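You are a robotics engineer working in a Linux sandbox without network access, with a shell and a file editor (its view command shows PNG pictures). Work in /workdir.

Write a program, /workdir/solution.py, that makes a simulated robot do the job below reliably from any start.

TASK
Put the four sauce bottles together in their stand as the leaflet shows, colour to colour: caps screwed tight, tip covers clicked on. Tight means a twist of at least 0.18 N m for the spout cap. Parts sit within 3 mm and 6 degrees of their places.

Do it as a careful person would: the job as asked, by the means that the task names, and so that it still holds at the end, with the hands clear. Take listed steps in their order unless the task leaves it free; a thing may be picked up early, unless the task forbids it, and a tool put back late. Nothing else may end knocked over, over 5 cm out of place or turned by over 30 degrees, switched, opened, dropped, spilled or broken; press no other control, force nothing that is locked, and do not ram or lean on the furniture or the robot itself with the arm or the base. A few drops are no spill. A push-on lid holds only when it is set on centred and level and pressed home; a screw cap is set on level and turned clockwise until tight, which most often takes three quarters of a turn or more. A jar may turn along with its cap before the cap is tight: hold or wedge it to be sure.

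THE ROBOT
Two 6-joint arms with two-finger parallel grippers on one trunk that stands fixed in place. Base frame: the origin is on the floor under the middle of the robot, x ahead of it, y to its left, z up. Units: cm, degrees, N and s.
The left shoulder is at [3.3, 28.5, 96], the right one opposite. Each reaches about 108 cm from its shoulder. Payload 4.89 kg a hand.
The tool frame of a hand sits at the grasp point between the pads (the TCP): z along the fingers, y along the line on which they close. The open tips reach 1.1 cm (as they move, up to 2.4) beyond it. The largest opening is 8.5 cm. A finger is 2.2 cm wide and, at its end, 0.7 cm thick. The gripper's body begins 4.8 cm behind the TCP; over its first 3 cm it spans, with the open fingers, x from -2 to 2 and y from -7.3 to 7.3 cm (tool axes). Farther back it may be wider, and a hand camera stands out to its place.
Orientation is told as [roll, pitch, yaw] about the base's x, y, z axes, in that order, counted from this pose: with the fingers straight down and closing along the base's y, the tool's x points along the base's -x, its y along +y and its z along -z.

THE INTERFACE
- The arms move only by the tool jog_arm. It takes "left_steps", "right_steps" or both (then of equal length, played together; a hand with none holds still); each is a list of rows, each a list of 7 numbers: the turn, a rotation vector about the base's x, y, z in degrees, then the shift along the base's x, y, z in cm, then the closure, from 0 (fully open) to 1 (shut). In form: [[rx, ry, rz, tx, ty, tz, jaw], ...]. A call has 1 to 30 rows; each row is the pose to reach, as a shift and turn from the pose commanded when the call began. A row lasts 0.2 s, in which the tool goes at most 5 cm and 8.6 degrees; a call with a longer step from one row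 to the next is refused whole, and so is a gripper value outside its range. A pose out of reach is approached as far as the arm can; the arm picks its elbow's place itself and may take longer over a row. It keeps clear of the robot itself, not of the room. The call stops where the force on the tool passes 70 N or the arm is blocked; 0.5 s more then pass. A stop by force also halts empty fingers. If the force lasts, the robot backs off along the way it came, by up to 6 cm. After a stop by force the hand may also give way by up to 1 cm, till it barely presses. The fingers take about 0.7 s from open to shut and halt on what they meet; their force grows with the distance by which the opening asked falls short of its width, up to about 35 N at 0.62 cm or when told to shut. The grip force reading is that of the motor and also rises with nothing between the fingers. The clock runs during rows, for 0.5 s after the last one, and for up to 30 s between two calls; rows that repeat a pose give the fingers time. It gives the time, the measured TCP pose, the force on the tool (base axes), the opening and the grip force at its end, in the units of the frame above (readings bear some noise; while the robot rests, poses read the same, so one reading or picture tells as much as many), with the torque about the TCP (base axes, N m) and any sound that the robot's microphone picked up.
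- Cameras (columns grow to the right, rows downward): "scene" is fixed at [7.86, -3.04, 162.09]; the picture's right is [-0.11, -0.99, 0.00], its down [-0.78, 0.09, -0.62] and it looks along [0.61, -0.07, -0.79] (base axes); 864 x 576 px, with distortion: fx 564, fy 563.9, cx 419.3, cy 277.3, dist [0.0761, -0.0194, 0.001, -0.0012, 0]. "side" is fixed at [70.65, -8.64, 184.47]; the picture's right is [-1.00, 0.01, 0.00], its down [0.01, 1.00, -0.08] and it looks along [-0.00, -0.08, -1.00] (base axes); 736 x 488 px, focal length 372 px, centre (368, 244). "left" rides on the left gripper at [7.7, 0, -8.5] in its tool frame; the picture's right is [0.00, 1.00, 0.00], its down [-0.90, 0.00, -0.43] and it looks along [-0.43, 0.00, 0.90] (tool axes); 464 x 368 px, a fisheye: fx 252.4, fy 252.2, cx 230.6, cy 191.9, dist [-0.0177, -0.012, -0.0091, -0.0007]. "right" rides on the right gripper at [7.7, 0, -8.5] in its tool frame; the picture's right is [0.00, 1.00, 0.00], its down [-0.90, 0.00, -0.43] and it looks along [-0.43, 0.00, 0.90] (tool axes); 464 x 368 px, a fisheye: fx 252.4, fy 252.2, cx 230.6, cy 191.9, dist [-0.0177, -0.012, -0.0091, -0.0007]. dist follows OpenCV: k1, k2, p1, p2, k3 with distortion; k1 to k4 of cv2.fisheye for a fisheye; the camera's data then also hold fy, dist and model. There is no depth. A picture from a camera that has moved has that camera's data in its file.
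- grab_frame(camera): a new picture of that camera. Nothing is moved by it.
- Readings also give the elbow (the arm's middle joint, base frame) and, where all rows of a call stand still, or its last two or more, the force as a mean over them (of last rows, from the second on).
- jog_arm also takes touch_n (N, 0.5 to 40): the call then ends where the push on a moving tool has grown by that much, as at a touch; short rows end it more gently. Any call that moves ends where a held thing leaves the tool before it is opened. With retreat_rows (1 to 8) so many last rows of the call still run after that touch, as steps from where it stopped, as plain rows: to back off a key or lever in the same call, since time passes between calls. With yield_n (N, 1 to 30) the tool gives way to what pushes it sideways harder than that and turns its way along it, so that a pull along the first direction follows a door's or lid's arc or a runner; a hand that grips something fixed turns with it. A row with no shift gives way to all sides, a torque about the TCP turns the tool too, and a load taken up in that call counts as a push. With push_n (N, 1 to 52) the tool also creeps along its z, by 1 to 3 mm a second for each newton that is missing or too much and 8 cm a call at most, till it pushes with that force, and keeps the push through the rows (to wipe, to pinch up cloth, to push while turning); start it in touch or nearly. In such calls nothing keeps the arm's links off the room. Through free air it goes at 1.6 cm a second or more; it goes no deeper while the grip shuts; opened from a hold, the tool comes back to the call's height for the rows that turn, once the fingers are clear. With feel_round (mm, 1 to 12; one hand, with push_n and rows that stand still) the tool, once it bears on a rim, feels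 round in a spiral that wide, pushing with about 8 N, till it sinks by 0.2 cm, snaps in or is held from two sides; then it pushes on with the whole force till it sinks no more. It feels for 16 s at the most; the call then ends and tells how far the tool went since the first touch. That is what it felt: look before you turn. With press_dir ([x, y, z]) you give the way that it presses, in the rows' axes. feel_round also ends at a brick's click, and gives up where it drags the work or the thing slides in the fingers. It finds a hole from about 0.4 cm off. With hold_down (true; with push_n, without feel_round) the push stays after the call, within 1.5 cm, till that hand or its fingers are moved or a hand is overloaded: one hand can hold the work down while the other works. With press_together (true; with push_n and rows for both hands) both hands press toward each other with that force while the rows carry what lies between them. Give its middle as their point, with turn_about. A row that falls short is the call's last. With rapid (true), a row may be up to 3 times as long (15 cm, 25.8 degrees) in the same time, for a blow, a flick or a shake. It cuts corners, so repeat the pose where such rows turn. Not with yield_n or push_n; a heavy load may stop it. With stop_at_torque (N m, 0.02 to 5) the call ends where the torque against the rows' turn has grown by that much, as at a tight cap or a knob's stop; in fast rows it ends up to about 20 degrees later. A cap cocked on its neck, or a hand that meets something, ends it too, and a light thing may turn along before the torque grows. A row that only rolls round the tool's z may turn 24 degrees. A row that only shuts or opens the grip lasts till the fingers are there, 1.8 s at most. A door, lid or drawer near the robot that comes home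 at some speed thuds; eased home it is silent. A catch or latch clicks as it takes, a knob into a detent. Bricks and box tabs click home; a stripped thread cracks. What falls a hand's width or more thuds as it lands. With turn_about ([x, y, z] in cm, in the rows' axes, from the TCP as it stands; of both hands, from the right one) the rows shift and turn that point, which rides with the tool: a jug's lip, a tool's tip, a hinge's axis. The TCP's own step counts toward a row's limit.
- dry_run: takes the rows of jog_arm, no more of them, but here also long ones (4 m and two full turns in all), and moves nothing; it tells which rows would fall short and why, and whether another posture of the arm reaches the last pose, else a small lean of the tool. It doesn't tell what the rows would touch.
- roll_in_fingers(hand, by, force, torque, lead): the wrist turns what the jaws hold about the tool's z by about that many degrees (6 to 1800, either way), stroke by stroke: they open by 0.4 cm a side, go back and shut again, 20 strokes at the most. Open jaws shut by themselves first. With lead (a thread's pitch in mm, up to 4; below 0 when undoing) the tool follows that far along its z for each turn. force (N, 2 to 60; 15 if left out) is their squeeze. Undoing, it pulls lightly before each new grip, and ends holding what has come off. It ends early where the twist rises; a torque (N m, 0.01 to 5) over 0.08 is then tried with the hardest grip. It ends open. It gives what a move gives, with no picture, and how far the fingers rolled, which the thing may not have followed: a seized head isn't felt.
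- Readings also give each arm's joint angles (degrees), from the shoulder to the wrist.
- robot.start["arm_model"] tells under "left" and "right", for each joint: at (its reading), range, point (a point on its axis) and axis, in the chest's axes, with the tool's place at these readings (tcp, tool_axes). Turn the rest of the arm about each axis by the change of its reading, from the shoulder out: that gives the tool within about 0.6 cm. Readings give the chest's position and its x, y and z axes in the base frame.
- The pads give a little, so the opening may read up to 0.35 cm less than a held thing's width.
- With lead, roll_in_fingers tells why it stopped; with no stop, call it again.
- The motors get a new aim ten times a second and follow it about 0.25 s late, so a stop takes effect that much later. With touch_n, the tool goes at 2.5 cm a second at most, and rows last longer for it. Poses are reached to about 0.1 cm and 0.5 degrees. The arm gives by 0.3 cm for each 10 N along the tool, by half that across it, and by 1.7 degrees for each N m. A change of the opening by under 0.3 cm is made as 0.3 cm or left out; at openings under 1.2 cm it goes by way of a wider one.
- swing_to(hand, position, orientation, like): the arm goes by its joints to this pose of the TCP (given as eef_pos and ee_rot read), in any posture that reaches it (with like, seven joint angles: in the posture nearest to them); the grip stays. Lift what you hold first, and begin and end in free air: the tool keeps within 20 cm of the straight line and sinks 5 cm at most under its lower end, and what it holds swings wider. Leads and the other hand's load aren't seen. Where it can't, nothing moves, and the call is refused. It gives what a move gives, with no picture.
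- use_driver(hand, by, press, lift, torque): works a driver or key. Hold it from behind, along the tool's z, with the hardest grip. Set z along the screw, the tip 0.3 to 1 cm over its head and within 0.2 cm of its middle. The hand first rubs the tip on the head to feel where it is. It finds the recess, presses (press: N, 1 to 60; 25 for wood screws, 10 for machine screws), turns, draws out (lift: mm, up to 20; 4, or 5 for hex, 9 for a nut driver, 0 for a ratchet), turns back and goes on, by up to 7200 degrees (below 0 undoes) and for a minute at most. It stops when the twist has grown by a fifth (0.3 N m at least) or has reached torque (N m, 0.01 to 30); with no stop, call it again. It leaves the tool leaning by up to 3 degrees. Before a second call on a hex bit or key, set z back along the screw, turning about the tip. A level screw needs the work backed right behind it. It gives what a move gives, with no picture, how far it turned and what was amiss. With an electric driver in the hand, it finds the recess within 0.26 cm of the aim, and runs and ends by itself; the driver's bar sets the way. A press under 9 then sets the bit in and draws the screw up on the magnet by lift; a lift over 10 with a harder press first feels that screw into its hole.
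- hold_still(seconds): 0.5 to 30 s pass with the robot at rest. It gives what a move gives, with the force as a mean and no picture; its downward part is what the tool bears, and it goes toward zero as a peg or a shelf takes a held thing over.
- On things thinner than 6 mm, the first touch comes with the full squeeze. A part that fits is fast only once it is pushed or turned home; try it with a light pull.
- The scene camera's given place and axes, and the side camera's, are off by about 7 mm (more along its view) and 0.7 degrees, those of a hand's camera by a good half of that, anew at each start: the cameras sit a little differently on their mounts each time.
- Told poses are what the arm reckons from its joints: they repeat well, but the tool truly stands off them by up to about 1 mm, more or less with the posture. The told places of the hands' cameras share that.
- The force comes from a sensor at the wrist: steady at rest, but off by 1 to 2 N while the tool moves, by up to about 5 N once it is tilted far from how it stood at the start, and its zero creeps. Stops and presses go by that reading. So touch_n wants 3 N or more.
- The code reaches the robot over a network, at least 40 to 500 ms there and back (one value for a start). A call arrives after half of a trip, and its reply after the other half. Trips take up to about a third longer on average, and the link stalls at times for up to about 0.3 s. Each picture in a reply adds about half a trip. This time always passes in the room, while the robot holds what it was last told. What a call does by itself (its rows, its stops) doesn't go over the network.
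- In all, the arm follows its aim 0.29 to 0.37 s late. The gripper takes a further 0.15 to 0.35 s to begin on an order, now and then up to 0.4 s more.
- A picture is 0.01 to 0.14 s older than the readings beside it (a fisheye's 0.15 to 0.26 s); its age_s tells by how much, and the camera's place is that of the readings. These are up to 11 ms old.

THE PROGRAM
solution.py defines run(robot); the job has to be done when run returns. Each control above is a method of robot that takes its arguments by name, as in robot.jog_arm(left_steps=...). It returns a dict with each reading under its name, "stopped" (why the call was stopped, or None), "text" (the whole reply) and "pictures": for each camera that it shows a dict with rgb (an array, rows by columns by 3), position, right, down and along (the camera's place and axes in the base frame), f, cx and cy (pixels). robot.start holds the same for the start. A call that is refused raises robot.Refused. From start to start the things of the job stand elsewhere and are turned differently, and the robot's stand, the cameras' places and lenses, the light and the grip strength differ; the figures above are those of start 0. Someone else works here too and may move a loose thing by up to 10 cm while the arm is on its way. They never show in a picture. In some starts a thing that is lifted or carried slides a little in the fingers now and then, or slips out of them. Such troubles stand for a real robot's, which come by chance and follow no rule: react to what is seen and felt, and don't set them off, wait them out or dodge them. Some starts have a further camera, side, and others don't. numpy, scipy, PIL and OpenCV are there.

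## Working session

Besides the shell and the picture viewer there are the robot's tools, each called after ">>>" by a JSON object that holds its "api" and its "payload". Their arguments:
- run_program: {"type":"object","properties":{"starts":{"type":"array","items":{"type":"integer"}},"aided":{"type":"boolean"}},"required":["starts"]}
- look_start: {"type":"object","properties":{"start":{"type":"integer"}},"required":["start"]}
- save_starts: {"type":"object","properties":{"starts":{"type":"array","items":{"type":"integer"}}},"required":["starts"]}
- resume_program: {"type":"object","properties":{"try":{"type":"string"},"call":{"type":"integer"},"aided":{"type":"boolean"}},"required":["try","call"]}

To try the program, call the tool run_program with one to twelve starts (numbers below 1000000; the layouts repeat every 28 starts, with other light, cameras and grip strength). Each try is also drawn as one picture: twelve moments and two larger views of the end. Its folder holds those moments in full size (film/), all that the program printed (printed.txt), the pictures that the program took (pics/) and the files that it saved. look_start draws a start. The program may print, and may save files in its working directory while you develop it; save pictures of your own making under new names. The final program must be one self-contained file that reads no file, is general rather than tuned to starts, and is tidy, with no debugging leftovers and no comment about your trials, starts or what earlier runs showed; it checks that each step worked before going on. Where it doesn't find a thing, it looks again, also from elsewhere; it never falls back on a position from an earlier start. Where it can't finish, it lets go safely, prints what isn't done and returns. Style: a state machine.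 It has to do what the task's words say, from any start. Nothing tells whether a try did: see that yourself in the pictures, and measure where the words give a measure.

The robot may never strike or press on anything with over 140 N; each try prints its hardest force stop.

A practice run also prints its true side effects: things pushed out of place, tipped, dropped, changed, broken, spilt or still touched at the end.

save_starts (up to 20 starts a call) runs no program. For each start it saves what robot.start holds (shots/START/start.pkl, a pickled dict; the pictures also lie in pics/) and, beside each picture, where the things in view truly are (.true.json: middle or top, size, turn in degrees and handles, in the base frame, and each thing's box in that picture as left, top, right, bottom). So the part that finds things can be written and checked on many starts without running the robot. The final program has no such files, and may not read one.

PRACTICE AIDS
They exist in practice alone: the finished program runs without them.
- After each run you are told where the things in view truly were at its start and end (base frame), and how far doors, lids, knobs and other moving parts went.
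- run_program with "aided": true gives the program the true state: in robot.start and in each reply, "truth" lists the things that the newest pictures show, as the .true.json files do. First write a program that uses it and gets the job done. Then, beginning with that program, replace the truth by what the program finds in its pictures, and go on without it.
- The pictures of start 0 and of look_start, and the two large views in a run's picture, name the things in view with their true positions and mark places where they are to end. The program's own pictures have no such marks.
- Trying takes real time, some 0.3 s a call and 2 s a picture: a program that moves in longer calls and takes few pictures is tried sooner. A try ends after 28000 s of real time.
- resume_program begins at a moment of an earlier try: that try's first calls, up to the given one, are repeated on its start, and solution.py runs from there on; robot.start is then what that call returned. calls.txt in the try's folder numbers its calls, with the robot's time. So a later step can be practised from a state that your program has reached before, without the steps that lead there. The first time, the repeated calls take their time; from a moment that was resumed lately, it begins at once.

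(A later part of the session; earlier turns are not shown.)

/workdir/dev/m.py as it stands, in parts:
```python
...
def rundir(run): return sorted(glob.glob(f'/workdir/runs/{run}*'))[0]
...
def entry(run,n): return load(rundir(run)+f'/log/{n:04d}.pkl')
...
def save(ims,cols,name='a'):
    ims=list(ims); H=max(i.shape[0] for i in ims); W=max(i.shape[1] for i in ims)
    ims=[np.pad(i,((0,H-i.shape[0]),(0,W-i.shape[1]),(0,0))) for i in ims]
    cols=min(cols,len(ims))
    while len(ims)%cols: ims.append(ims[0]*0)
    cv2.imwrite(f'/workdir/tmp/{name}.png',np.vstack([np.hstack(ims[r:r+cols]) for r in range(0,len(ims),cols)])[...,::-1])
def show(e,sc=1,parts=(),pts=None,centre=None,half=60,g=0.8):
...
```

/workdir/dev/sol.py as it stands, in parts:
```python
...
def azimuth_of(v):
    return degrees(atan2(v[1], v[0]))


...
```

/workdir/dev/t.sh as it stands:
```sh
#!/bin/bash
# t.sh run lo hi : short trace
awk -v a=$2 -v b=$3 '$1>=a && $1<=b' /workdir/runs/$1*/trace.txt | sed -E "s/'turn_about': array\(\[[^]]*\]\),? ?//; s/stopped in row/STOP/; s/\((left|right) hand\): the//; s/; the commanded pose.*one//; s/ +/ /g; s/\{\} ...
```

>>> {"api": "run_program", "payload": {"starts": [56,58,61,65], "aided": true}}

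```text
start 56: the program ran to its end; ended at 1564 s after 718 calls; force stops 0; side effects: none; picture: runs/049_start56/film.png
truly, at the start (base frame, cm): bottle stand middle [66.0, -7.0, 74.4], turned -45.0 degrees; chocolate bottle middle [46.9, 17.7, 79.1], turned -45.0 degrees; neck seal middle [38.0, 16.0, 73.6], turned -45.0 degrees; drip valve middle [62.1, -25.7, 73.0], turned 165.0 degrees; caramel bottle middle [64.9, 8.7, 78.5], turned 49.0 degrees; neck seal middle [44.4, 9.6, 73.6], turned -45.0 degrees; drip valve middle [86.5, -27.5, 73.6], turned -45.0 degrees; berry bottle middle [53.5, -15.3, 78.5], turned 121.0 degrees; neck seal middle [36.6, 8.2, 73.6], turned -45.0 degrees; drip valve middle [76.3, -43.1, 73.0], turned -115.0 degrees; mint bottle middle [51.2, -5.9, 78.5], turned -128.0 degrees; neck seal middle [43.7, 1.8, 73.6], turned -45.0 degrees; drip valve middle [94.5, -45.9, 73.0], turned -3.0 degrees; spout cap middle [100.8, -42.4, 73.7], turned -49.0 degrees; tip cover middle [70.1, -36.3, 72.7], turned 132.0 degrees; spout cap middle [96.0, -26.5, 75.3], turned -45.0 degrees
truly, at the end (base frame, cm): bottle stand middle [66.0, -7.0, 74.4], turned -45.0 degrees; chocolate bottle middle [59.0, 1.1, 79.5], turned 176.0 degrees; neck seal middle [59.1, 1.0, 84.4], turned 75.0 degrees; drip valve middle [69.1, -8.9, 86.3], turned 74.0 degrees; caramel bottle middle [64.1, -4.0, 79.5], turned 63.0 degrees; neck seal middle [69.1, -9.0, 84.4], turned 100.0 degrees; drip valve middle [59.0, 1.1, 86.3], turned -151.0 degrees; berry bottle middle [69.1, -8.9, 79.5], turned 28.0 degrees; neck seal middle [60.0, -2.4, 75.3], turned -46.0 degrees; drip valve middle [74.1, -14.0, 86.3], turned 168.0 degrees;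 mint bottle middle [74.1, -14.0, 79.5], turned 131.0 degrees; neck seal middle [74.1, -14.0, 84.4], turned 109.0 degrees; drip valve middle [94.5, -45.9, 73.0], turned -3.0 degrees; spout cap middle [59.0, 1.1, 87.4], turned 71.0 degrees; tip cover middle [59.0, 1.1, 90.2], turned -151.0 degrees; spout cap middle [96.0, -26.5, 75.3], turned -45.0 degrees
    118 bring ['heard: thud'] stopped in row 16 (right hand): the held thing left the tool
Setback in bring: the black seal has slipped.
    126 search
Setback in check_fit: the black seal is not seen in its place.
Setback in search: the black seal is nowhere to be seen.
Setback in search: the black seal is nowhere to be seen.
Setback in search: the black seal is nowhere to be seen.
    374 set_aside [] stopped in row 18 (right hand): the held thing left the tool
Setback in set_aside: the brown cap has slipped.
    377 search
The brown cap is tight at 0.39 N m.
The red cap is tight at 0.36 N m.
The green cap is tight at 0.35 N m.
Not done: seal (yellow), valve (yellow), cap (yellow), tightening of the cap (yellow), cover (yellow).
calls 718 t 1563.7 cpu 101 setbacks 6

start 58: the program ran to its end; ended at 2273 s after 1007 calls; force stops 0; side effects: none; picture: runs/049_start58/film.png
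truly, at the start (base frame, cm): bottle stand middle [73.6, 9.4, 74.4], turned -43.0 degrees; chocolate bottle middle [54.0, 31.9, 79.1], turned -45.0 degrees; neck seal middle [45.1, 30.1, 73.6], turned -45.0 degrees; drip valve middle [66.0, -7.7, 73.0], turned 59.0 degrees; caramel bottle middle [34.1, 19.4, 78.5], turned -128.0 degrees; neck seal middle [51.5, 23.7, 73.6], turned -45.0 degrees; drip valve middle [91.8, -13.6, 73.6], turned -42.0 degrees; berry bottle middle [61.7, 4.7, 78.5], turned -117.0 degrees; neck seal middle [43.7, 22.3, 73.6], turned -45.0 degrees; drip valve middle [67.6, -14.4, 73.0], turned 38.0 degrees; mint bottle middle [64.8, 29.6, 79.1], turned -162.0 degrees; neck seal middle [50.8, 16.0, 73.6], turned -45.0 degrees; drip valve middle [98.1, -31.2, 73.0], turned -156.0 degrees; spout cap middle [108.4, -17.8, 73.7], turned 134.0 degrees; tip cover middle [71.8, -6.8, 72.7], turned -63.0 degrees; spout cap middle [104.1, -25.1, 74.2], turned 170.0 degrees
truly, at the end (base frame, cm): bottle stand middle [73.7, 9.6, 74.4], turned -44.0 degrees; chocolate bottle middle [66.4, 17.5, 79.5], turned 149.0 degrees; neck seal middle [71.7, 12.5, 84.4], turned 126.0 degrees; drip valve middle [71.6, 12.5, 86.3], turned -25.0 degrees; caramel bottle middle [71.7, 12.5, 79.5], turned 118.0 degrees; neck seal middle [82.0, 2.8, 84.4], turned -143.0 degrees; drip valve middle [76.8, 7.8, 86.3], turned -78.0 degrees; berry bottle middle [76.8, 7.7, 79.5], turned 178.0 degrees; neck seal middle [76.7, 7.7, 84.4], turned 102.0 degrees; drip valve middle [66.5, 17.5, 86.3], turned -108.0 degrees; mint bottle middle [82.0, 2.8, 79.5], turned -171.0 degrees; neck seal middle [66.5, 17.4, 84.4], turned 175.0 degrees; drip valve middle [82.0,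 2.8, 86.3], turned -76.0 degrees; spout cap middle [66.4, 17.5, 87.4], turned -120.0 degrees; tip cover middle [66.4, 17.5, 90.2], turned 95.0 degrees; spout cap middle [71.7, 12.5, 87.4], turned 177.0 degrees
    106 bring ['heard: thud'] stopped in row 10 (right hand): the held thing left the tool
Setback in bring: the black seal has slipped.
    109 search
Setback in check_fit: the black seal is not seen in its place.
    240 search
Setback in check_fit: the black seal is not seen in its place.
Setback in check_fit: the black seal is not seen in its place.
    584 set_aside ['heard: thud'] stopped in row 11 (right hand): the held thing left the tool
Setback in set_aside: the green cap has slipped.
    592 search
The brown cap is tight at 0.38 N m.
The yellow cap is tight at 0.50 N m.
The red cap is tight at 0.37 N m.
The green cap is tight at 0.34 N m.
    750 bring ['heard: thud'] stopped in row 19 (right hand): the held thing left the tool
Setback in bring: the brown cover has slipped.
    753 search
    788 bring ['heard: thud'] stopped in row 16 (right hand): the held thing left the tool
Setback in bring: the brown cover has slipped.
    791 search
    891 search
    909 bring [] stopped in row 9 (right hand): the held thing left the tool;
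Setback in bring: the red cover has slipped.
    912 search
Setback in find_part: there is no way to take the red cover.
Setback in find_part: there is no way to take the red cover.
Setback in find_part: there is no way to take the red cover.
Setback in find_part: there is no way to take the red cover.
Setback in find_part: there is no way to take the red cover.
Setback in find_part: there is no way to take the red cover.
Setback in find_part: there is no way to take the red cover.
Not done: cover (red).
calls 1007 t 2273.1 cpu 188 setbacks 15

start 61: the program ran to its end; ended at 1725 s after 716 calls; force stops 0; side effects: none; picture: runs/049_start61/film.png
truly, at the start (base frame, cm): bottle stand middle [75.7, -11.1, 74.4], turned -45.0 degrees; chocolate bottle middle [57.5, 14.2, 79.1], turned -45.0 degrees; neck seal middle [48.7, 12.4, 73.6], turned -45.0 degrees; drip valve middle [96.8, -55.5, 73.0], turned 78.0 degrees; caramel bottle middle [59.5, 22.8, 79.1], turned -45.0 degrees; neck seal middle [55.0, 6.1, 73.6], turned -45.0 degrees; drip valve middle [97.1, -31.1, 73.6], turned -45.0 degrees; berry bottle middle [65.7, -19.8, 78.5], turned -94.0 degrees; neck seal middle [47.2, 4.7, 73.6], turned -45.0 degrees; drip valve middle [76.7, -27.6, 73.0], turned 51.0 degrees; mint bottle middle [79.9, 1.8, 78.5], turned 141.0 degrees; neck seal middle [54.3, -1.7, 73.6], turned -45.0 degrees; drip valve middle [97.4, -37.8, 73.6], turned -45.0 degrees; spout cap middle [105.9, -22.2, 75.3], turned -45.0 degrees; tip cover middle [76.0, -32.9, 72.7], turned 53.0 degrees; spout cap middle [105.0, -48.3, 74.2], turned 162.0 degrees
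truly, at the end (base frame, cm): bottle stand middle [75.7, -11.1, 74.4], turned -45.0 degrees; chocolate bottle middle [68.9, -3.0, 79.5], turned -157.0 degrees; neck seal middle [68.8, -3.1, 84.4], turned 99.0 degrees; drip valve middle [83.7, -18.1, 86.3], turned -2.0 degrees; caramel bottle middle [73.8, -8.1, 79.5], turned 142.0 degrees; neck seal middle [78.7, -13.2, 84.4], turned -93.0 degrees; drip valve middle [73.9, -8.1, 86.3], turned 173.0 degrees; berry bottle middle [78.8, -13.2, 79.5], turned 173.0 degrees; neck seal middle [73.7, -8.1, 84.4], turned -143.0 degrees; drip valve middle [68.9, -3.0, 86.3], turned -30.0 degrees; mint bottle middle [83.8, -18.1, 79.5], turned 25.0 degrees; neck seal middle [83.7, -18.2, 84.4], turned -87.0 degrees; drip valve middle [78.9, -13.2, 86.3], turned -133.0 degrees; spout cap middle [68.9, -3.0, 87.4], turned -179.0 degrees; tip cover middle [68.9, -3.0, 90.2], turned -169.0 degrees; spout cap middle [73.8, -8.1, 87.4], turned 123.0 degrees
    447 search
The brown cap is tight at 0.44 N m.
The yellow cap is tight at 0.42 N m.
The red cap is tight at 0.36 N m.
The green cap is tight at 0.33 N m.
All four bottles are put together.
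calls 716 t 1724.8 cpu 69 setbacks 0

start 65: the program ran to its end; ended at 1868 s after 839 calls; force stops 0; side effects: none; picture: runs/049_start65/film.png
truly, at the start (base frame, cm): bottle stand middle [71.7, 0.3, 74.4], turned -44.0 degrees; chocolate bottle middle [54.0, 24.8, 79.1], turned -45.0 degrees; neck seal middle [45.1, 23.0, 73.6], turned -45.0 degrees; drip valve middle [60.8, -10.3, 73.0], turned 103.0 degrees; caramel bottle middle [56.9, 32.4, 79.1], turned 144.0 degrees; neck seal middle [51.5, 16.7, 73.6], turned -45.0 degrees; drip valve middle [92.7, -19.1, 73.6], turned -42.0 degrees; berry bottle middle [76.8, 43.0, 78.5], turned -146.0 degrees; neck seal middle [43.7, 15.3, 73.6], turned -45.0 degrees; drip valve middle [80.1, 14.2, 73.0], turned 69.0 degrees; mint bottle middle [67.0, 24.3, 79.1], turned -66.0 degrees; neck seal middle [50.8, 8.9, 73.6], turned -45.0 degrees; drip valve middle [86.6, 9.3, 73.0], turned 178.0 degrees; spout cap middle [86.7, -39.9, 73.7], turned -148.0 degrees; tip cover middle [73.1, -24.7, 72.7], turned -54.0 degrees; spout cap middle [79.8, -29.3, 74.2], turned -13.0 degrees
truly, at the end (base frame, cm): bottle stand middle [71.7, 0.3, 74.4], turned -44.0 degrees; chocolate bottle middle [64.6, 8.3, 79.5], turned 164.0 degrees; neck seal middle [69.8, 3.4, 84.4], turned 103.0 degrees; drip valve middle [64.6, 8.2, 86.3], turned 90.0 degrees; caramel bottle middle [69.8, 3.5, 79.5], turned 117.0 degrees; neck seal middle [79.9, -6.5, 84.4], turned 93.0 degrees; drip valve middle [80.0, -6.5, 86.3], turned -23.0 degrees; berry bottle middle [74.9, -1.6, 79.5], turned -121.0 degrees; neck seal middle [74.8, -1.7, 84.4], turned 102.0 degrees; drip valve middle [69.8, 3.5, 86.3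], turned -130.0 degrees; mint bottle middle [80.0, -6.5, 79.5], turned 82.0 degrees; neck seal middle [64.6, 8.2, 84.4], turned -106.0 degrees; drip valve middle [74.8, -1.6, 86.3], turned -15.0 degrees; spout cap middle [64.6, 8.3, 87.4], turned 59.0 degrees; tip cover middle [64.6, 8.3, 90.2], turned -153.0 degrees; spout cap middle [69.8, 3.5, 87.4], turned -70.0 degrees
    48 bring ['heard: thud'] stopped in row 7 (left hand): the held thing left the tool; 
Setback in bring: the yellow bottle has slipped.
    49 search
    88 set_aside [] stopped in row 7 (left hand): the held thing left the tool; 
Setback in set_aside: the red bottle has slipped.
    91 search
    253 bring ['heard: thud'] stopped in row 6 (right hand): the held thing left the tool;
Setback in bring: the blue valve has slipped.
    256 search
The brown cap is tight at 0.32 N m.
The yellow cap is tight at 0.37 N m.
The red cap is tight at 0.35 N m.
The green cap is tight at 0.34 N m.
All four bottles are put together.
calls 839 t 1868.1 cpu 85 setbacks 3
```

```bash
cd /workdir/dev && cat > tr.py <<'EOF'
"tr.py RUN lo hi word [scale cols]: truth changes of things whose name holds a word, and the pictures"
from m import *
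R,lo,hi,w=sys.argv[1],int(sys.argv[2]),int(sys.argv[3]),sys.argv[4]; sc=float(sys.argv[5]) if len(sys.argv)>5 else .56; ims=[]; seen=None
for n in range(lo,hi+1):
    if not os.path.exists(rundir(R)+f'/log/{n:04d}.pkl'): continue
    e=entry(R,n); T={(tuple(t['centre']),t.get('tilt')) for t in e['truth'] if w in t['name']}; p=e['part']
    print(n,e['state'],e['sauce'],sorted(T-seen) if seen is not None else '','| est',p and (p.middle.round(1),round(p.tilt),round(S.azimuth_of(p.axis)))); seen=(seen or set())|T
    ims.append(show(e,sc))
save(ims,int(sys.argv[6]) if len(sys.argv)>6 else 5)
EOF
./py tr.py 049_start56 112 200 seal; ./t.sh 049_start56 116 121 170
```

```text
112 find_part yellow  | est (array([37. ,  8.4, 73.6]), 0, 0)
114 pick_up yellow [] | est (array([36.7,  8.3, 73.6]), 0, 0)
123 find_part yellow [((60.5, -18.1, 72.2), 0)] | est (array([64.1, -4. , 84.4]), 0, 0)
126 find_part yellow [] | est (array([64.1, -4. , 84.4]), 0, 0)
130 search yellow [] | est (array([64.1, -4. , 84.4]), 0, 0)
132 search yellow [] | est (array([64.1, -4. , 84.4]), 0, 0)
134 search yellow [] | est (array([64.1, -4. , 84.4]), 0, 0)
139 search yellow [] | est (array([64.1, -4. , 84.4]), 0, 0)
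141 search yellow [] | est (array([64.1, -4. , 84.4]), 0, 0)
143 search yellow [] | est (array([64.1, -4. , 84.4]), 0, 0)
145 search yellow [] | est (array([64.1, -4. , 84.4]), 0, 0)
147 find_part yellow [] | est (array([ 60.4, -17.1,  73.6]), 0, 0)
150 find_part yellow [] | est (array([ 60.4, -17.1,  73.6]), 0, 0)
152 pick_up yellow [] | est (array([ 60.5, -18. ,  72.2]), 0, 0)
158 bring yellow [((66.2, -1.9, 90.2), 0)] | est (array([ 60.5, -18. ,  72.2]), 0, 0)
169 check_fit yellow [((61.9, -1.7, 85.7), 18)] | est (array([ 60.5, -18. ,  72.2]), 0, 0)
171 check_fit yellow [] | est (array([ 60.5, -18. ,  72.2]), 0, 0)
173 check_fit yellow [] | est (array([ 60.5, -18. ,  72.2]), 0, 0)
178 find_part red [] | est (array([44.8,  9.7, 73.6]), 0, 0)
181 find_part red [] | est (array([44.8,  9.7, 73.6]), 0, 0)
183 pick_up red [] | est (array([44.4,  9.6, 73.6]), 0, 0)
188 bring red [((71.3, -6.8, 90.2), 0)] | est (array([44.4,  9.6, 73.6]), 0, 0)
198 check_fit red [((69.1, -8.9, 84.4), 0)] | est (array([44.4,  9.6, 73.6]), 0, 0)
200 find_part green [] | est (array([44. ,  1.9, 73.6]), 0, 0)
116 pick_up r 3 [0. 0. 0. 0. 0. 0. 1.] -> [38.02, 9.61, 75.95] [0.1, 0.0, 134.9] F [-0.7, -0.2, -0.3] T [0.03, -0.1, 0.02] w 0.77 t 231.9
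117 pick_up r 4 [0. 0. 0. 0. 0. 4.5 1. ] -> [38.0, 9.58, 80.42] [0.1, 0.0, 134.9] F [-1.0, 0.1, -0.5] T [0.0, -0.13, 0.0] w 0.77 t 233.5
118 bring r 19 [ -0. -0.11 -90.13 29.59 -12.78 12.13 1. ] -> [64.57, -0.87, 92.43] [0.4, 0.1, 54.9] F [-0.4, -0.2, -0.5] T [0.03, -0.05, -0.01] w 0.0 STOP 16 held thing l
119 recover r 3 [0. 0. 0. 0. 0. 0. 1.] -> [64.57, -0.87, 92.43] [0.2, 0.1, 55.0] F [-0.5, -0.2, -0.5] T [0.01, -0.08, -0.01] w 0.0 t 238.7
120 recover r 3 [0. 0. 0. 0. 0. 0. 0.86] -> [64.57, -0.87, 92.44] [0.2, 0.1, 55.0] F [-0.5, -0.2, -0.3] T [0.03, -0.07, 0.0] w 1.19 t 240.5
121 recover r 4 [ 0. 0. 0. 0.01 -0. 4.5 0.86] -> [64.57, -0.86, 96.96] [0.2, 0.1, 55.0] F [-0.5, -0.4, -1.0] T [0.06, -0.06, -0.02] w 1.19 t 242.0
```

View /workdir/tmp/a.png

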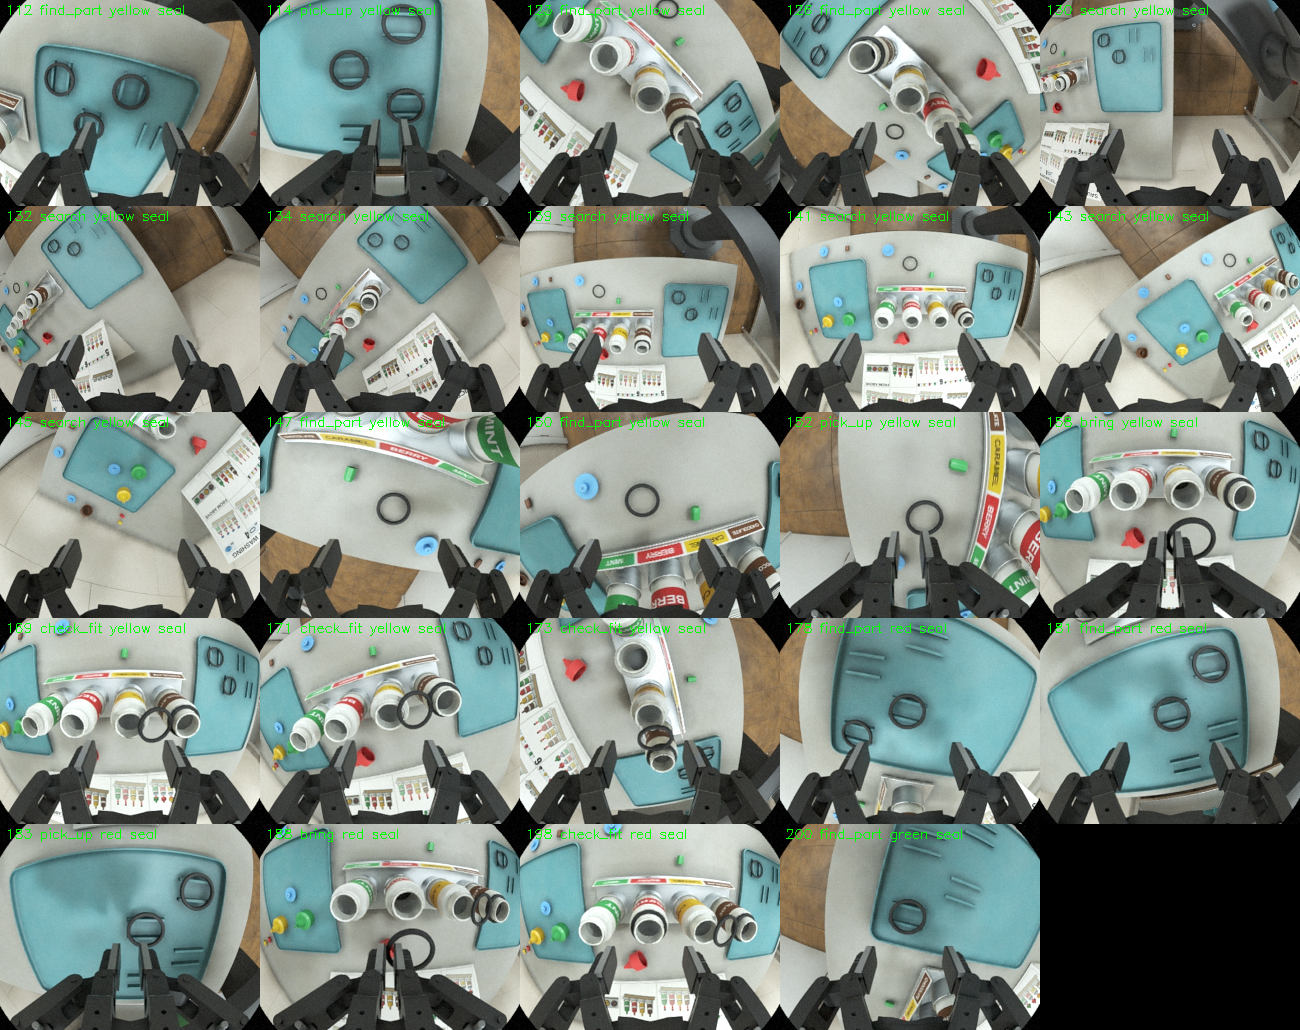

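```bash
cd /workdir/dev; wc -l src/*; cat src/8_job*
```

```text
   224 src/1_base.py
   247 src/2_parts.py
   189 src/3_vision.py
   221 src/4_survey.py
   357 src/5_fits.py
   298 src/6_arm.py
   275 src/7_plan.py
   526 src/8_job.py
  2337 total


# ------------------------------------------------------------------------------------ the job

# For the look over the table: x, y, yaw and lean of each hand, high over everything.
SURVEY = {"left": ((44, 24, 45, 0), (58, 28, 10, 0), (62, 6, 0, 0)),
          "right": ((52, -10, 45, 0), (70, -16, 45, 0), (76, -36, 10, 0), (86, -22, -10, 20))}
SURVEY_HEIGHT, SURVEY_SHIFTS = 107.0, ((0, 0), (-7, 0), (-3, 5), (-10, 3))
CLOSE_LOOK = ((1, 0, 8), (-0.5, 0, 14), (-2, 0, 20))
WIDE_LOOK = ((0, 0, 18), (0, 0, 24), (0, 0, 12))
GOES_ON = {"seal": "bottle", "valve": "bottle", "cap": "valve", "cover": "cap"}
# Over the part's final place: where it meets the rim if it is off centre, and below what it has gone in.
ENTRY = {"bottle": (3.8, 0.6), "seal": (2.0, 2.3), "valve": (0.65, 0.35), "cap": (1.45, 1.1), "cover": (0.95, 0.55)}
NUDGES = [np.zeros(3)] + [radius * heading(first + angle) for radius, first in ((0.19, 0), (0.33, 30))
                          for angle in (0, 120, 240, 60, 180, 300)]
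THREAD_TURN, THREAD_DROP = 1180.0, 0.6
LOOSE_TORQUE, TIGHT_TORQUE = 0.09, 0.32
MOST_SETBACKS, MOST_LOOKS = 8, 16


class Job:
    """The state machine: each state is a method that returns the next state."""

    def __init__(self, robot):
        self.link, self.room = Link(robot), Room()
        self.arms = right, left = [Arm(self.link, hand, self.room) for hand in HANDS]
        right.other, left.other = left, right
        self.tight, self.abandoned = set(), set()
        self.setbacks, self.looks, self.survey_shifts = Counter(), Counter(), cycle(SURVEY_SHIFTS)
        self.kind = self.sauce = self.part = self.arm = self.grasp = self.close_looks = self.teamwork = None

    def run(self):
        state = self.survey
        while state:
            try:
                state = state()
            except (Setback, ValueError) as setback:  # the latter comes of a fit to a picture that shows too little
                print(f"Setback in {state.__name__}: {setback}.")
                self.setbacks[self.step] += 1
                state = self.recover if self.setbacks[self.step] < MOST_SETBACKS else self.give_up

    @property
    def step(self):
        return self.kind, self.sauce

    @property
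    def seat(self):
        return self.room.seat(*self.step)

    def steps_left(self):
        """What is still to be done, in the leaflet's order."""
        done = set(self.room.fitted) | {("twist", sauce) for sauce in self.tight}
        steps = product(("bottle", "seal", "valve", "cap", "twist", "cover"), self.room.order or SAUCES)
        return [step for step in steps if step not in done]

    def next_step(self):
        """Choose what to do next; a step that keeps failing lets the others of its kind go first."""
        steps = [(kind, sauce) for kind, sauce in self.steps_left() if sauce not in self.abandoned]
        if not steps:
            return self.finish
        self.kind, self.sauce = min(steps, key=lambda step: (step[0] != steps[0][0], self.setbacks[step] // 2))
        self.part = self.grasp = None
        return self.hold_bottle if self.kind == "twist" else self.find_part

    # ---- looking

    def look_over_table(self):
        """Pictures of the whole table, each time from other places."""
        views, shift = [], np.array([*next(self.survey_shifts), SURVEY_HEIGHT])
        for arm in self.arms[::-1]:
            arm.other.park()
            pictures, poses = [], []
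            for x, y, yaw, lean in SURVEY[arm.hand]:
                arm.travel(Pose(shift + [x, y, 0], aim(yaw, lean, yaw)), FULL_OPENING)
                pictures.append(arm.picture())
                poses.append(arm.pose)
            if arm.lens is None:
                arm.lens = Lens(pictures[0])
                arm.lens.calibrate(pictures, poses)
            views += [View(picture, arm.lens, FULL_OPENING) for picture in pictures]
        return views

    def survey(self):
        """Find the stand, what surrounds it, and all parts."""
        room = self.room
        for arm in self.arms:
            if arm.pose.position[2] < SURVEY_HEIGHT:
                arm.back_off(np.array([-3, 0, SURVEY_HEIGHT + 3 - arm.pose.position[2]]))
        views = self.look_over_table()
        found = find_stand(views)
        if found is None:
            raise Setback("the stand is not in view")
        room.table, room.table_width = find_table(views, found[0])
        room.leaflet = find_leaflet(views, room.table, room.table_width)
        room.trays = find_trays(views, room)
        room.stand, room.order = found
        for kind in SEATS:
            for colour, count in Counter(colour_of(kind, sauce) for sauce in SAUCES).items():
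                room.loose += detect(views, room, kind, colour, count)
        room.ribs = [Frame(at_height(part.middle, TABLE_TOP), room.table.yaw)
                     for part in room.loose if part.kind == "seal"]
        return self.next_step

    def locate_stand(self, arm):
        """Find the stand anew, from several places in front of it."""
        room, views = self.room, []
        for along in (0, 9, -9):
            point = room.stand.point([along, 0, 7])
            views.append(arm.look_at(point, ((0, 0, 22), (0, 0, 28)), room.parts, -room.stand.v))
            found = find_stand(views, room.order)
            if found:
                room.move_stand(found[0])
                return
        raise Setback("the stand is not in view")

    def find_part(self):
        """Choose a part for this step and have a close look at it; after trouble, from two new sides."""
        room, colour = self.room, colour_of(*self.step)
        self.looks[self.step] += 1
        if self.looks[self.step] > MOST_LOOKS:
            return self.give_up
        parts = [part for part in room.loose if (part.kind, part.colour) == (self.kind, colour)]
        parts = ([part for part in parts if room.over_cup(part, self.sauce)]
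                 or [part for part in parts if part.lowest < CUP_RIM])
        if not parts:
            return self.search
        plans = [(plan_grasp(self.arms, part, self.sauce), part) for part in parts]
        grasp, self.part = min(plans, key=lambda plan: plan[0].cost if plan[0] else np.inf)
        arm = grasp.arm if grasp else min(self.arms, key=lambda arm: norm(self.part.middle - ARM_BASE[arm.hand]))
        arm.other.park()
        point = self.part.top if self.kind == "bottle" and self.part.tilt < 10 else self.part.middle
        skip = [self.part] + room.stack(self.sauce) * room.over_cup(self.part, self.sauce)
        side = heading(137 * self.looks[self.step])
        trouble = any(self.setbacks[self.kind, sauce] for sauce in SAUCES) or self.looks[self.step] > 3
        sides = (side, -side) if trouble else (None,)
        self.close_looks = [arm.look_at(point, CLOSE_LOOK, skip, side) for side in sides]
        if not self.update_part(self.close_looks):
            return self.search
        if self.kind == "seal" and room.over_cup(self.part, self.sauce):
            room.loose.remove(self.part)
            self.arm, room.fitted[self.step] = arm, self.seat
            return self.level_seal if self.part.tilt > 20 else self.push_seal
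        self.plan(self.arms)
        return self.pick_up

    def update_part(self, views):
        """Take over where pictures show the part; tells whether they do."""
        seen = refit(self.part, views, self.room)
        self.room.loose.remove(self.part)
        if seen:
            self.part = seen
            self.room.loose.append(seen)
        return seen is not None

    def search(self):
        """Look for a part that is missing: round its last place, then all over the table."""
        room, colour = self.room, colour_of(*self.step)

        def look(place, side=None):
            arm = min(self.arms, key=lambda arm: norm(place - ARM_BASE[arm.hand]) + 15 * (arm.hand == "left"))
            with suppress(Setback):
                arm.other.park()
                return [arm.look_at(place, WIDE_LOOK, side=side)]
            return []

        def lookouts():
            if self.part:
                place = at_height(self.part.middle, TABLE_TOP + (SHOULDER if self.kind == "bottle" else 0))
                yield look(place, -room.stand.v) + look(place, room.stand.u)
            yield self.look_over_table()
            for u, v in product((-12, 12), (-9, 9)):
                yield look(room.stand.point([u, v, 0]))

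        for views in lookouts():
            found = views and detect(views, room, self.kind, colour, 1)
            if found:
                room.loose += found
                return self.find_part
        self.looks[self.step] += 4
        raise Setback(f"the {colour} {self.kind} is nowhere to be seen")

    # ---- taking and bringing

    def plan(self, arms):
        self.grasp = plan_grasp(arms, self.part, self.sauce)
        if self.grasp is None:
            raise Setback(f"there is no way to take the {self.part}")
        self.arm = self.grasp.arm
        return self.grasp

    def pick_up(self):
        """Go to the part, see that it is still there, and take it."""
        arm = self.arm
        arm.other.park()
        arm.travel(self.grasp.approach, self.grasp.hold.opening)
        view, before = arm.look(), self.part
        in_place = self.kind != "seal" and coverage(before, [view]) > 0.8
        if not in_place and not self.update_part([view]):
            return self.search
        shift = self.part.point(BULK[self.kind]) - before.point(BULK[self.kind])
        aside = norm(np.cross(shift, unit(before.middle - view.origin)))
        if aside > 0.8 or not self.update_part([view, *self.close_looks]):
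            raise Setback(f"the {before} has moved")
        grasp = self.plan([arm])
        if np.greater(arm.pose.gap(grasp.approach), (1.0, 6)).any():
            arm.travel(grasp.approach, grasp.hold.opening)
        if arm.opening != grasp.hold.opening:
            arm.grip(grasp.hold.opening)
        arm.settle(grasp.approach)
        if not arm.glide(grasp.pose):
            raise Setback(f"the fingers met something on their way to the {self.part}")
        if grasp.hold.depth < 0:
            arm.feel_down(0.7, step=0.06)
            slope = abs(grasp.pose.rotation[2, 1])
            if slope > 0.05:  # the upper finger sinks as it shuts
                arm.shift(UP * slope * grasp.hold.opening / 2)
        else:
            arm.settle(grasp.pose)
        arm.grip(0.0)
        if abs(arm.width - grasp.hold.width) > (0.3 if grasp.hold.use == "fit" else 0.8):
            raise Setback(f"the fingers have closed to {arm.width} cm on the {self.part}")
        self.room.loose.remove(self.part)
        off_plan = (grasp.pose.position - arm.pose.position) @ arm.pose.rotation * [1, 0, 1]
        arm.held, arm.held_width = grasp.held.moved(grasp.held.middle + off_plan), arm.width
        arm.withdraw()
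        return self.bring if grasp.purpose == "fit" else self.set_aside

    def set_aside(self):
        """Set the held part down where it can be taken better."""
        arm, hold, moving = self.arm, self.grasp.hold, self.grasp.purpose == "move"
        rotation = drop_rotation(self.grasp.pose.rotation, arm.held, self.grasp.purpose)
        drop = (moving and plan_drop(arm, arm.held, hold, rotation, self.part, self.sauce, True)
                or plan_drop(arm, arm.held, hold, rotation, self.part, self.sauce, False))
        if drop is None:
            raise Setback(f"there is no free spot for the {self.part}")
        arm.travel(drop.pose.shifted(UP * APPROACH))
        if not arm.feel_down(APPROACH - 1.2, step=0.5):
            arm.feel_down(2.2, step=0.15)
        self.part = drop.part
        self.room.loose.append(drop.part)
        arm.release(hold.opening)
        arm.withdraw()
        return self.find_part

    def bring(self):
        """Carry the part over its seat and see exactly where both are."""
        arm, stand_found = self.arm, False
        for _ in range(5):
            rotation = plan_fitting(arm, arm.held, self.sauce)
            if rotation is None:
                return self.set_aside
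            held, seat = arm.held, self.seat
            arm.travel(hover_over(held, rotation, seat, LABEL_BACKDROP))
            view = arm.look()
            self.see_load(view)
            if norm(arm.held.middle - held.middle) > 0.5 or angle_between(arm.held.axis, held.axis) > 8:
                continue
            if self.kind == "cover":
                arm.travel(hover_over(arm.held, rotation, seat))
                view = arm.look()
            if not self.see_seat(view, stand_found):
                self.locate_stand(arm)
                stand_found = True
            elif norm(self.seat.middle - seat.middle) < 0.8:
                return self.set_on
        raise Setback(f"the {self.part} and its seat do not keep their places")

    def see_load(self, view):
        """Take over how a picture shows the part between the fingers."""
        arm = self.arm
        load = refit_held(arm.load, view, arm.pose.rotation)
        if load is None:
            raise Setback(f"the {arm.held} is not seen between the fingers")
        arm.held = load.relative_to(*arm.pose)

    def see_seat(self, view, stand_found):
        """Take over where a picture shows what the part goes on; tells whether the seat's place is known now."""
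        room = self.room
        if self.kind == "bottle":
            stand = refine_stand([view], room.stand)
            cover = label_cover([view], stand.point(LABEL_SPOTS))[range(4), [SAUCES.index(name) for name in room.order]]
            if cover.sum() > 1.7:
                room.move_stand(stand)
            return cover.sum() > 1.7 or stand_found
        point = locate_fitted(room.fitted[GOES_ON[self.kind], self.sauce], view)
        if point is None or norm((point - self.seat.middle) * FLAT) > 0.5 and not stand_found:
            return False
        sight, shift = unit(point - view.origin) * FLAT, (point - self.seat.middle) * FLAT
        if self.kind == "cover" and norm(shift) < 0.5:  # a view from the side tells little about distance
            point = point - sight * (sight @ shift)
        room.move_stack(self.sauce, point)
        return True

    # ---- fitting

    def set_on(self):
        """Lower the part into its seat; where it meets a rim, try right beside."""
        arm, seat = self.arm, self.seat
        rim, inside = ENTRY[self.kind]
        rotation = upright(arm.pose.rotation, arm.held)
        home = Pose(seat.middle - rotation @ arm.held.middle, rotation)
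        self.link.sounds.clear()
        arm.settle(Pose(at_height(home.position, arm.pose.position[2]), rotation))
        for nudge in NUDGES:
            arm.settle(home.shifted(nudge + UP * (rim + 0.45)))
            arm.feel_down(rim + 0.8, step=0.2 if self.kind == "bottle" else 0.12)
            if arm.load.middle[2] - seat.middle[2] < inside:
                self.room.fitted[self.step] = seat
                if self.kind != "seal":
                    self.room.move_stack(self.sauce, arm.load.middle)
                return {"cap": self.run_down, "cover": self.click_on}.get(self.kind, self.let_go)
            arm.back_off(UP * 0.5)
        raise Setback(f"the {self.part} does not go into its seat")

    def let_go(self):
        self.arm.release(self.grasp.hold.opening)
        if self.kind == "seal":
            self.arm.back_off(UP * 2.0)
            return self.push_seal
        self.arm.withdraw()
        return self.check_fit

    def level_seal(self):
        """Press on the high side of a seal that hangs askew on the mouth, and draw it out over the rim."""
        arm, outward = self.arm, -unit(self.part.axis * FLAT)
        rim = self.room.fitted["bottle", self.sauce].top + NECK_RADIUS * outward
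        arm.travel(Pose(rim + UP * (reach_of_tips(0.0) + 3.0), plumb(arm.pose.rotation)), 0.0)
        if arm.feel_down(2.8, step=0.2):
            arm.shift(0.6 * outward, step=0.1, push_n=4)
        arm.back_off(UP * 2.0)
        return self.push_seal

    def push_seal(self):
        """Push the seal down the neck to the shoulder, with the finger tips on either side."""
        arm, seal = self.arm, self.seat
        arm.opening = 2 * NECK_RADIUS + 0.3
        home = Pose(seal.top + UP * reach_of_tips(arm.opening), plumb(arm.pose.rotation))
        for yaw in (0, 60, -60):
            pose = home.turned(UP * yaw, seal.middle)
            above = pose.shifted(UP * 2.6)
            if arm.clearance([pose, above], arm.opening, skip=self.room.stack(self.sauce)).min() < 0:
                continue
            if np.greater(arm.pose.gap(above), (4, 25)).any():
                arm.travel(above.shifted(UP))
            arm.settle(above)
            for force in (18, 30, 40):
                arm.feel_down(arm.pose.position[2] - home.position[2] + 0.04 * force, step=0.2, force=force)
                excess = arm.pose.position[2] - home.position[2]
                if excess < 0.1:
                    break
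            arm.back_off(UP * 6.0)
            if excess < 0.2:
                return self.check_fit
        raise Setback("the seal does not go down to the shoulder")

    def run_down(self):
        """Screw the cap down to its stop, stroke by stroke, pushing lightly so that the thread takes."""
        arm, hold, cap = self.arm, self.grasp.hold, self.seat
        regrip = cap.point(hold.height + 0.3) + UP * (reach_of_tips(hold.width) - hold.depth)
        arm.held, turned, sunk = None, 0.0, 0.0
        for stroke in range(12):
            angle, height = min(arm.room_to_turn(cap.middle, -1), max(THREAD_TURN - turned, 150)), arm.pose.position[2]
            arm.twist(-angle, cap.middle, push_n=12 if stroke < 6 else 20)
            turned, sunk = turned + angle, sunk + height - arm.pose.position[2]
            arm.grip(hold.opening - 0.3)
            if turned > THREAD_TURN - 30 and sunk > THREAD_DROP:
                arm.back_off(UP * 6.0)
                return self.check_fit
            arm.shift(UP * 0.7)
            arm.twist(min(arm.room_to_turn(cap.middle, 1), max(THREAD_TURN - turned, 150)), cap.middle)
            arm.settle(Pose(regrip, plumb(arm.pose.rotation)))
            arm.grip(0.0)
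            if abs(arm.width - hold.width) > 0.3:
                break
        raise Setback("the cap does not go down its thread")

    def click_on(self):
        """Let go of the cover and press it home with the shut finger tips."""
        arm = self.arm
        arm.feel_down(0.4, step=0.1, force=7)
        arm.release(self.grasp.hold.opening)
        arm.withdraw()
        home = over_cover(arm.pose.rotation, self.seat)
        arm.travel(home.shifted(UP * 3.0), 0.0)
        arm.settle(home.shifted(UP * 1.0))
        touched = arm.feel_down(1.5)
        for force in (26, 38, 52) if touched else ():
            if not self.link.heard("snap"):
                arm.jog([(np.zeros(3), np.zeros(3))] * 10, push_n=force)
        excess = arm.pose.position[2] - home.position[2]
        arm.back_off(UP * 5.0)
        if not touched or not self.link.heard("snap") and abs(excess) > 0.25:
            raise Setback("the cover has not clicked on")
        return self.check_fit

    def check_fit(self):
        """See that the part sits in its place, from further sides if need be."""
        arm, room = self.arm, self.room
        part = room.fitted[self.step]
        arm.grip(6.0)
        for side in (None, -room.stand.v, room.stand.u):
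            view = arm.look() if side is None else arm.look_at(part.top, CLOSE_LOOK, room.stack(self.sauce), side)
            point = locate_fitted(part, view)
            if point is not None and norm((point - part.middle) * FLAT) < 0.5:
                return self.next_step
        raise Setback(f"the {part} is not seen in its place")

    # ---- tightening

    def hold_bottle(self):
        """Bring both hands to a bottle, see that it is where it was, and take it by its body."""
        for _ in range(3):
            plan = self.teamwork = plan_tightening(self.arms, self.sauce)
            if plan is None:
                raise Setback("the hands cannot both get at the bottle")
            plan.twister.park()
            plan.holder.travel(plan.before, BODY_OPENING)
            plan.twister.travel(plan.above, HOLDS["cap"][0].opening)
            cap = self.room.fitted["cap", self.sauce]
            point = locate_fitted(cap, plan.twister.look())
            if point is not None and norm((point - cap.middle) * FLAT) < 0.45:
                if not plan.holder.glide(plan.body):
                    raise Setback("the fingers met something on their way to the bottle")
                plan.holder.grip(BODY_GRIP)
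                return self.tighten
            if point is None:
                plan.twister.park()
                self.locate_stand(plan.holder)
            else:
                self.room.move_stack(self.sauce, point)
        raise Setback(f"the {self.sauce} cap is not seen in its place")

    def tighten(self):
        """Twist the cap of the held bottle until it is tight."""
        plan, axis = self.teamwork, self.room.seat("cap", self.sauce).middle
        twister = plan.twister
        if not twister.glide(plan.skirt):
            raise Setback("the fingers met something on their way to the cap")
        for _ in range(20):
            torque = self.twist_cap(twister, axis)
            twister.grip(HOLDS["cap"][0].opening)
            if torque >= TIGHT_TORQUE:
                print(f"The {self.sauce} cap is tight at {torque:.2f} N m.")
                self.tight.add(self.sauce)
                twister.back_off(UP * 6.0)
                plan.holder.grip(BODY_OPENING)
                plan.holder.back_off(plan.before.position - plan.body.position)
                return self.next_step
            if torque > 2 * LOOSE_TORQUE:  # the cap is at its stop, but the bottle turns along
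                plan.holder.grip(0.0)
            twister.twist(turn_vector(plan.skirt.rotation @ twister.pose.rotation.T)[2], axis)
            twister.settle(plan.skirt)
        raise Setback("the cap does not get tight")

    def twist_cap(self, arm, axis):
        """One stroke on a cap, in small steps wherever it may be at its stop; gives its second highest torque."""
        start, idle, small_steps, torques = arm.pose, arm.torque_about(axis), 4, [0.0, 0.0]
        arm.grip(0.0)
        if abs(arm.width - HOLDS["cap"][0].width) > 0.3:
            raise Setback("the fingers have missed the cap")
        while sorted(torques)[-2] < TIGHT_TORQUE and len(torques) < 45:
            left = STROKE - start.gap(arm.pose)[1]
            if small_steps and left > -12:
                arm.twist(-1.0 if torques[-1] > TIGHT_TORQUE else -2.0, axis)
                small_steps -= 1
            elif left > 4 and arm.twist(-left, axis, step=3.0, stop_at_torque=LOOSE_TORQUE):
                small_steps = 6
            else:
                break
            torques.append(arm.torque_about(axis) - idle)
            small_steps = max(small_steps, 3 * (torques[-1] > LOOSE_TORQUE))
        return sorted(torques)[-2]

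    # ---- setbacks and endings

    def recover(self):
        """Get the hands empty and clear, so that the step can begin anew."""
        room = self.room
        if self.grasp:
            room.failed_grasps.append(self.grasp)
        unseated = room.fitted.pop(self.step, None)
        for arm in self.arms:
            if arm.held and arm.still_holds():
                arm.back_off(UP * 3.0)
                return self.set_aside
        lost = next((arm.load for arm in self.arms if arm.held), None)
        self.clear_hands()
        if unseated or lost and room.over_cup(lost, self.sauce, 6.0):
            room.loose.append(self.seat)
        elif lost:
            self.part = lost
            return self.search
        return self.next_step if room.stand else self.survey

    def clear_hands(self):
        for arm in sorted(self.arms, key=lambda arm: -arm.pose.position[2]):
            arm.held = None
            if arm.pose.position[2] < 100:
                arm.grip(min(arm.width + 1.2, FULL_OPENING))
                arm.withdraw()

    def give_up(self):
        """Leave this bottle unfinished: put down what is held, and go on with the others."""
        self.abandoned.add(self.sauce)
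        for arm in self.arms:
            with suppress(Setback):
                if arm.held and arm.still_holds():
                    self.set_aside()
            with suppress(Setback):
                if arm.held:
                    arm.feel_down(arm.load.lowest - TABLE_TOP + 1, step=1.0)
        with suppress(Setback):
            self.clear_hands()
        return self.next_step if self.room.stand else self.finish

    def finish(self):
        for arm in self.arms:
            with suppress(Setback):
                arm.park()
        names = {"twist": "tightening of the cap"}
        left = [f"{names.get(kind, kind)} ({sauce})" for kind, sauce in self.steps_left()]
        print("Not done: " + ", ".join(left) + "." if left else "All four bottles are put together.")


def run(robot):
    Job(robot).run()
```

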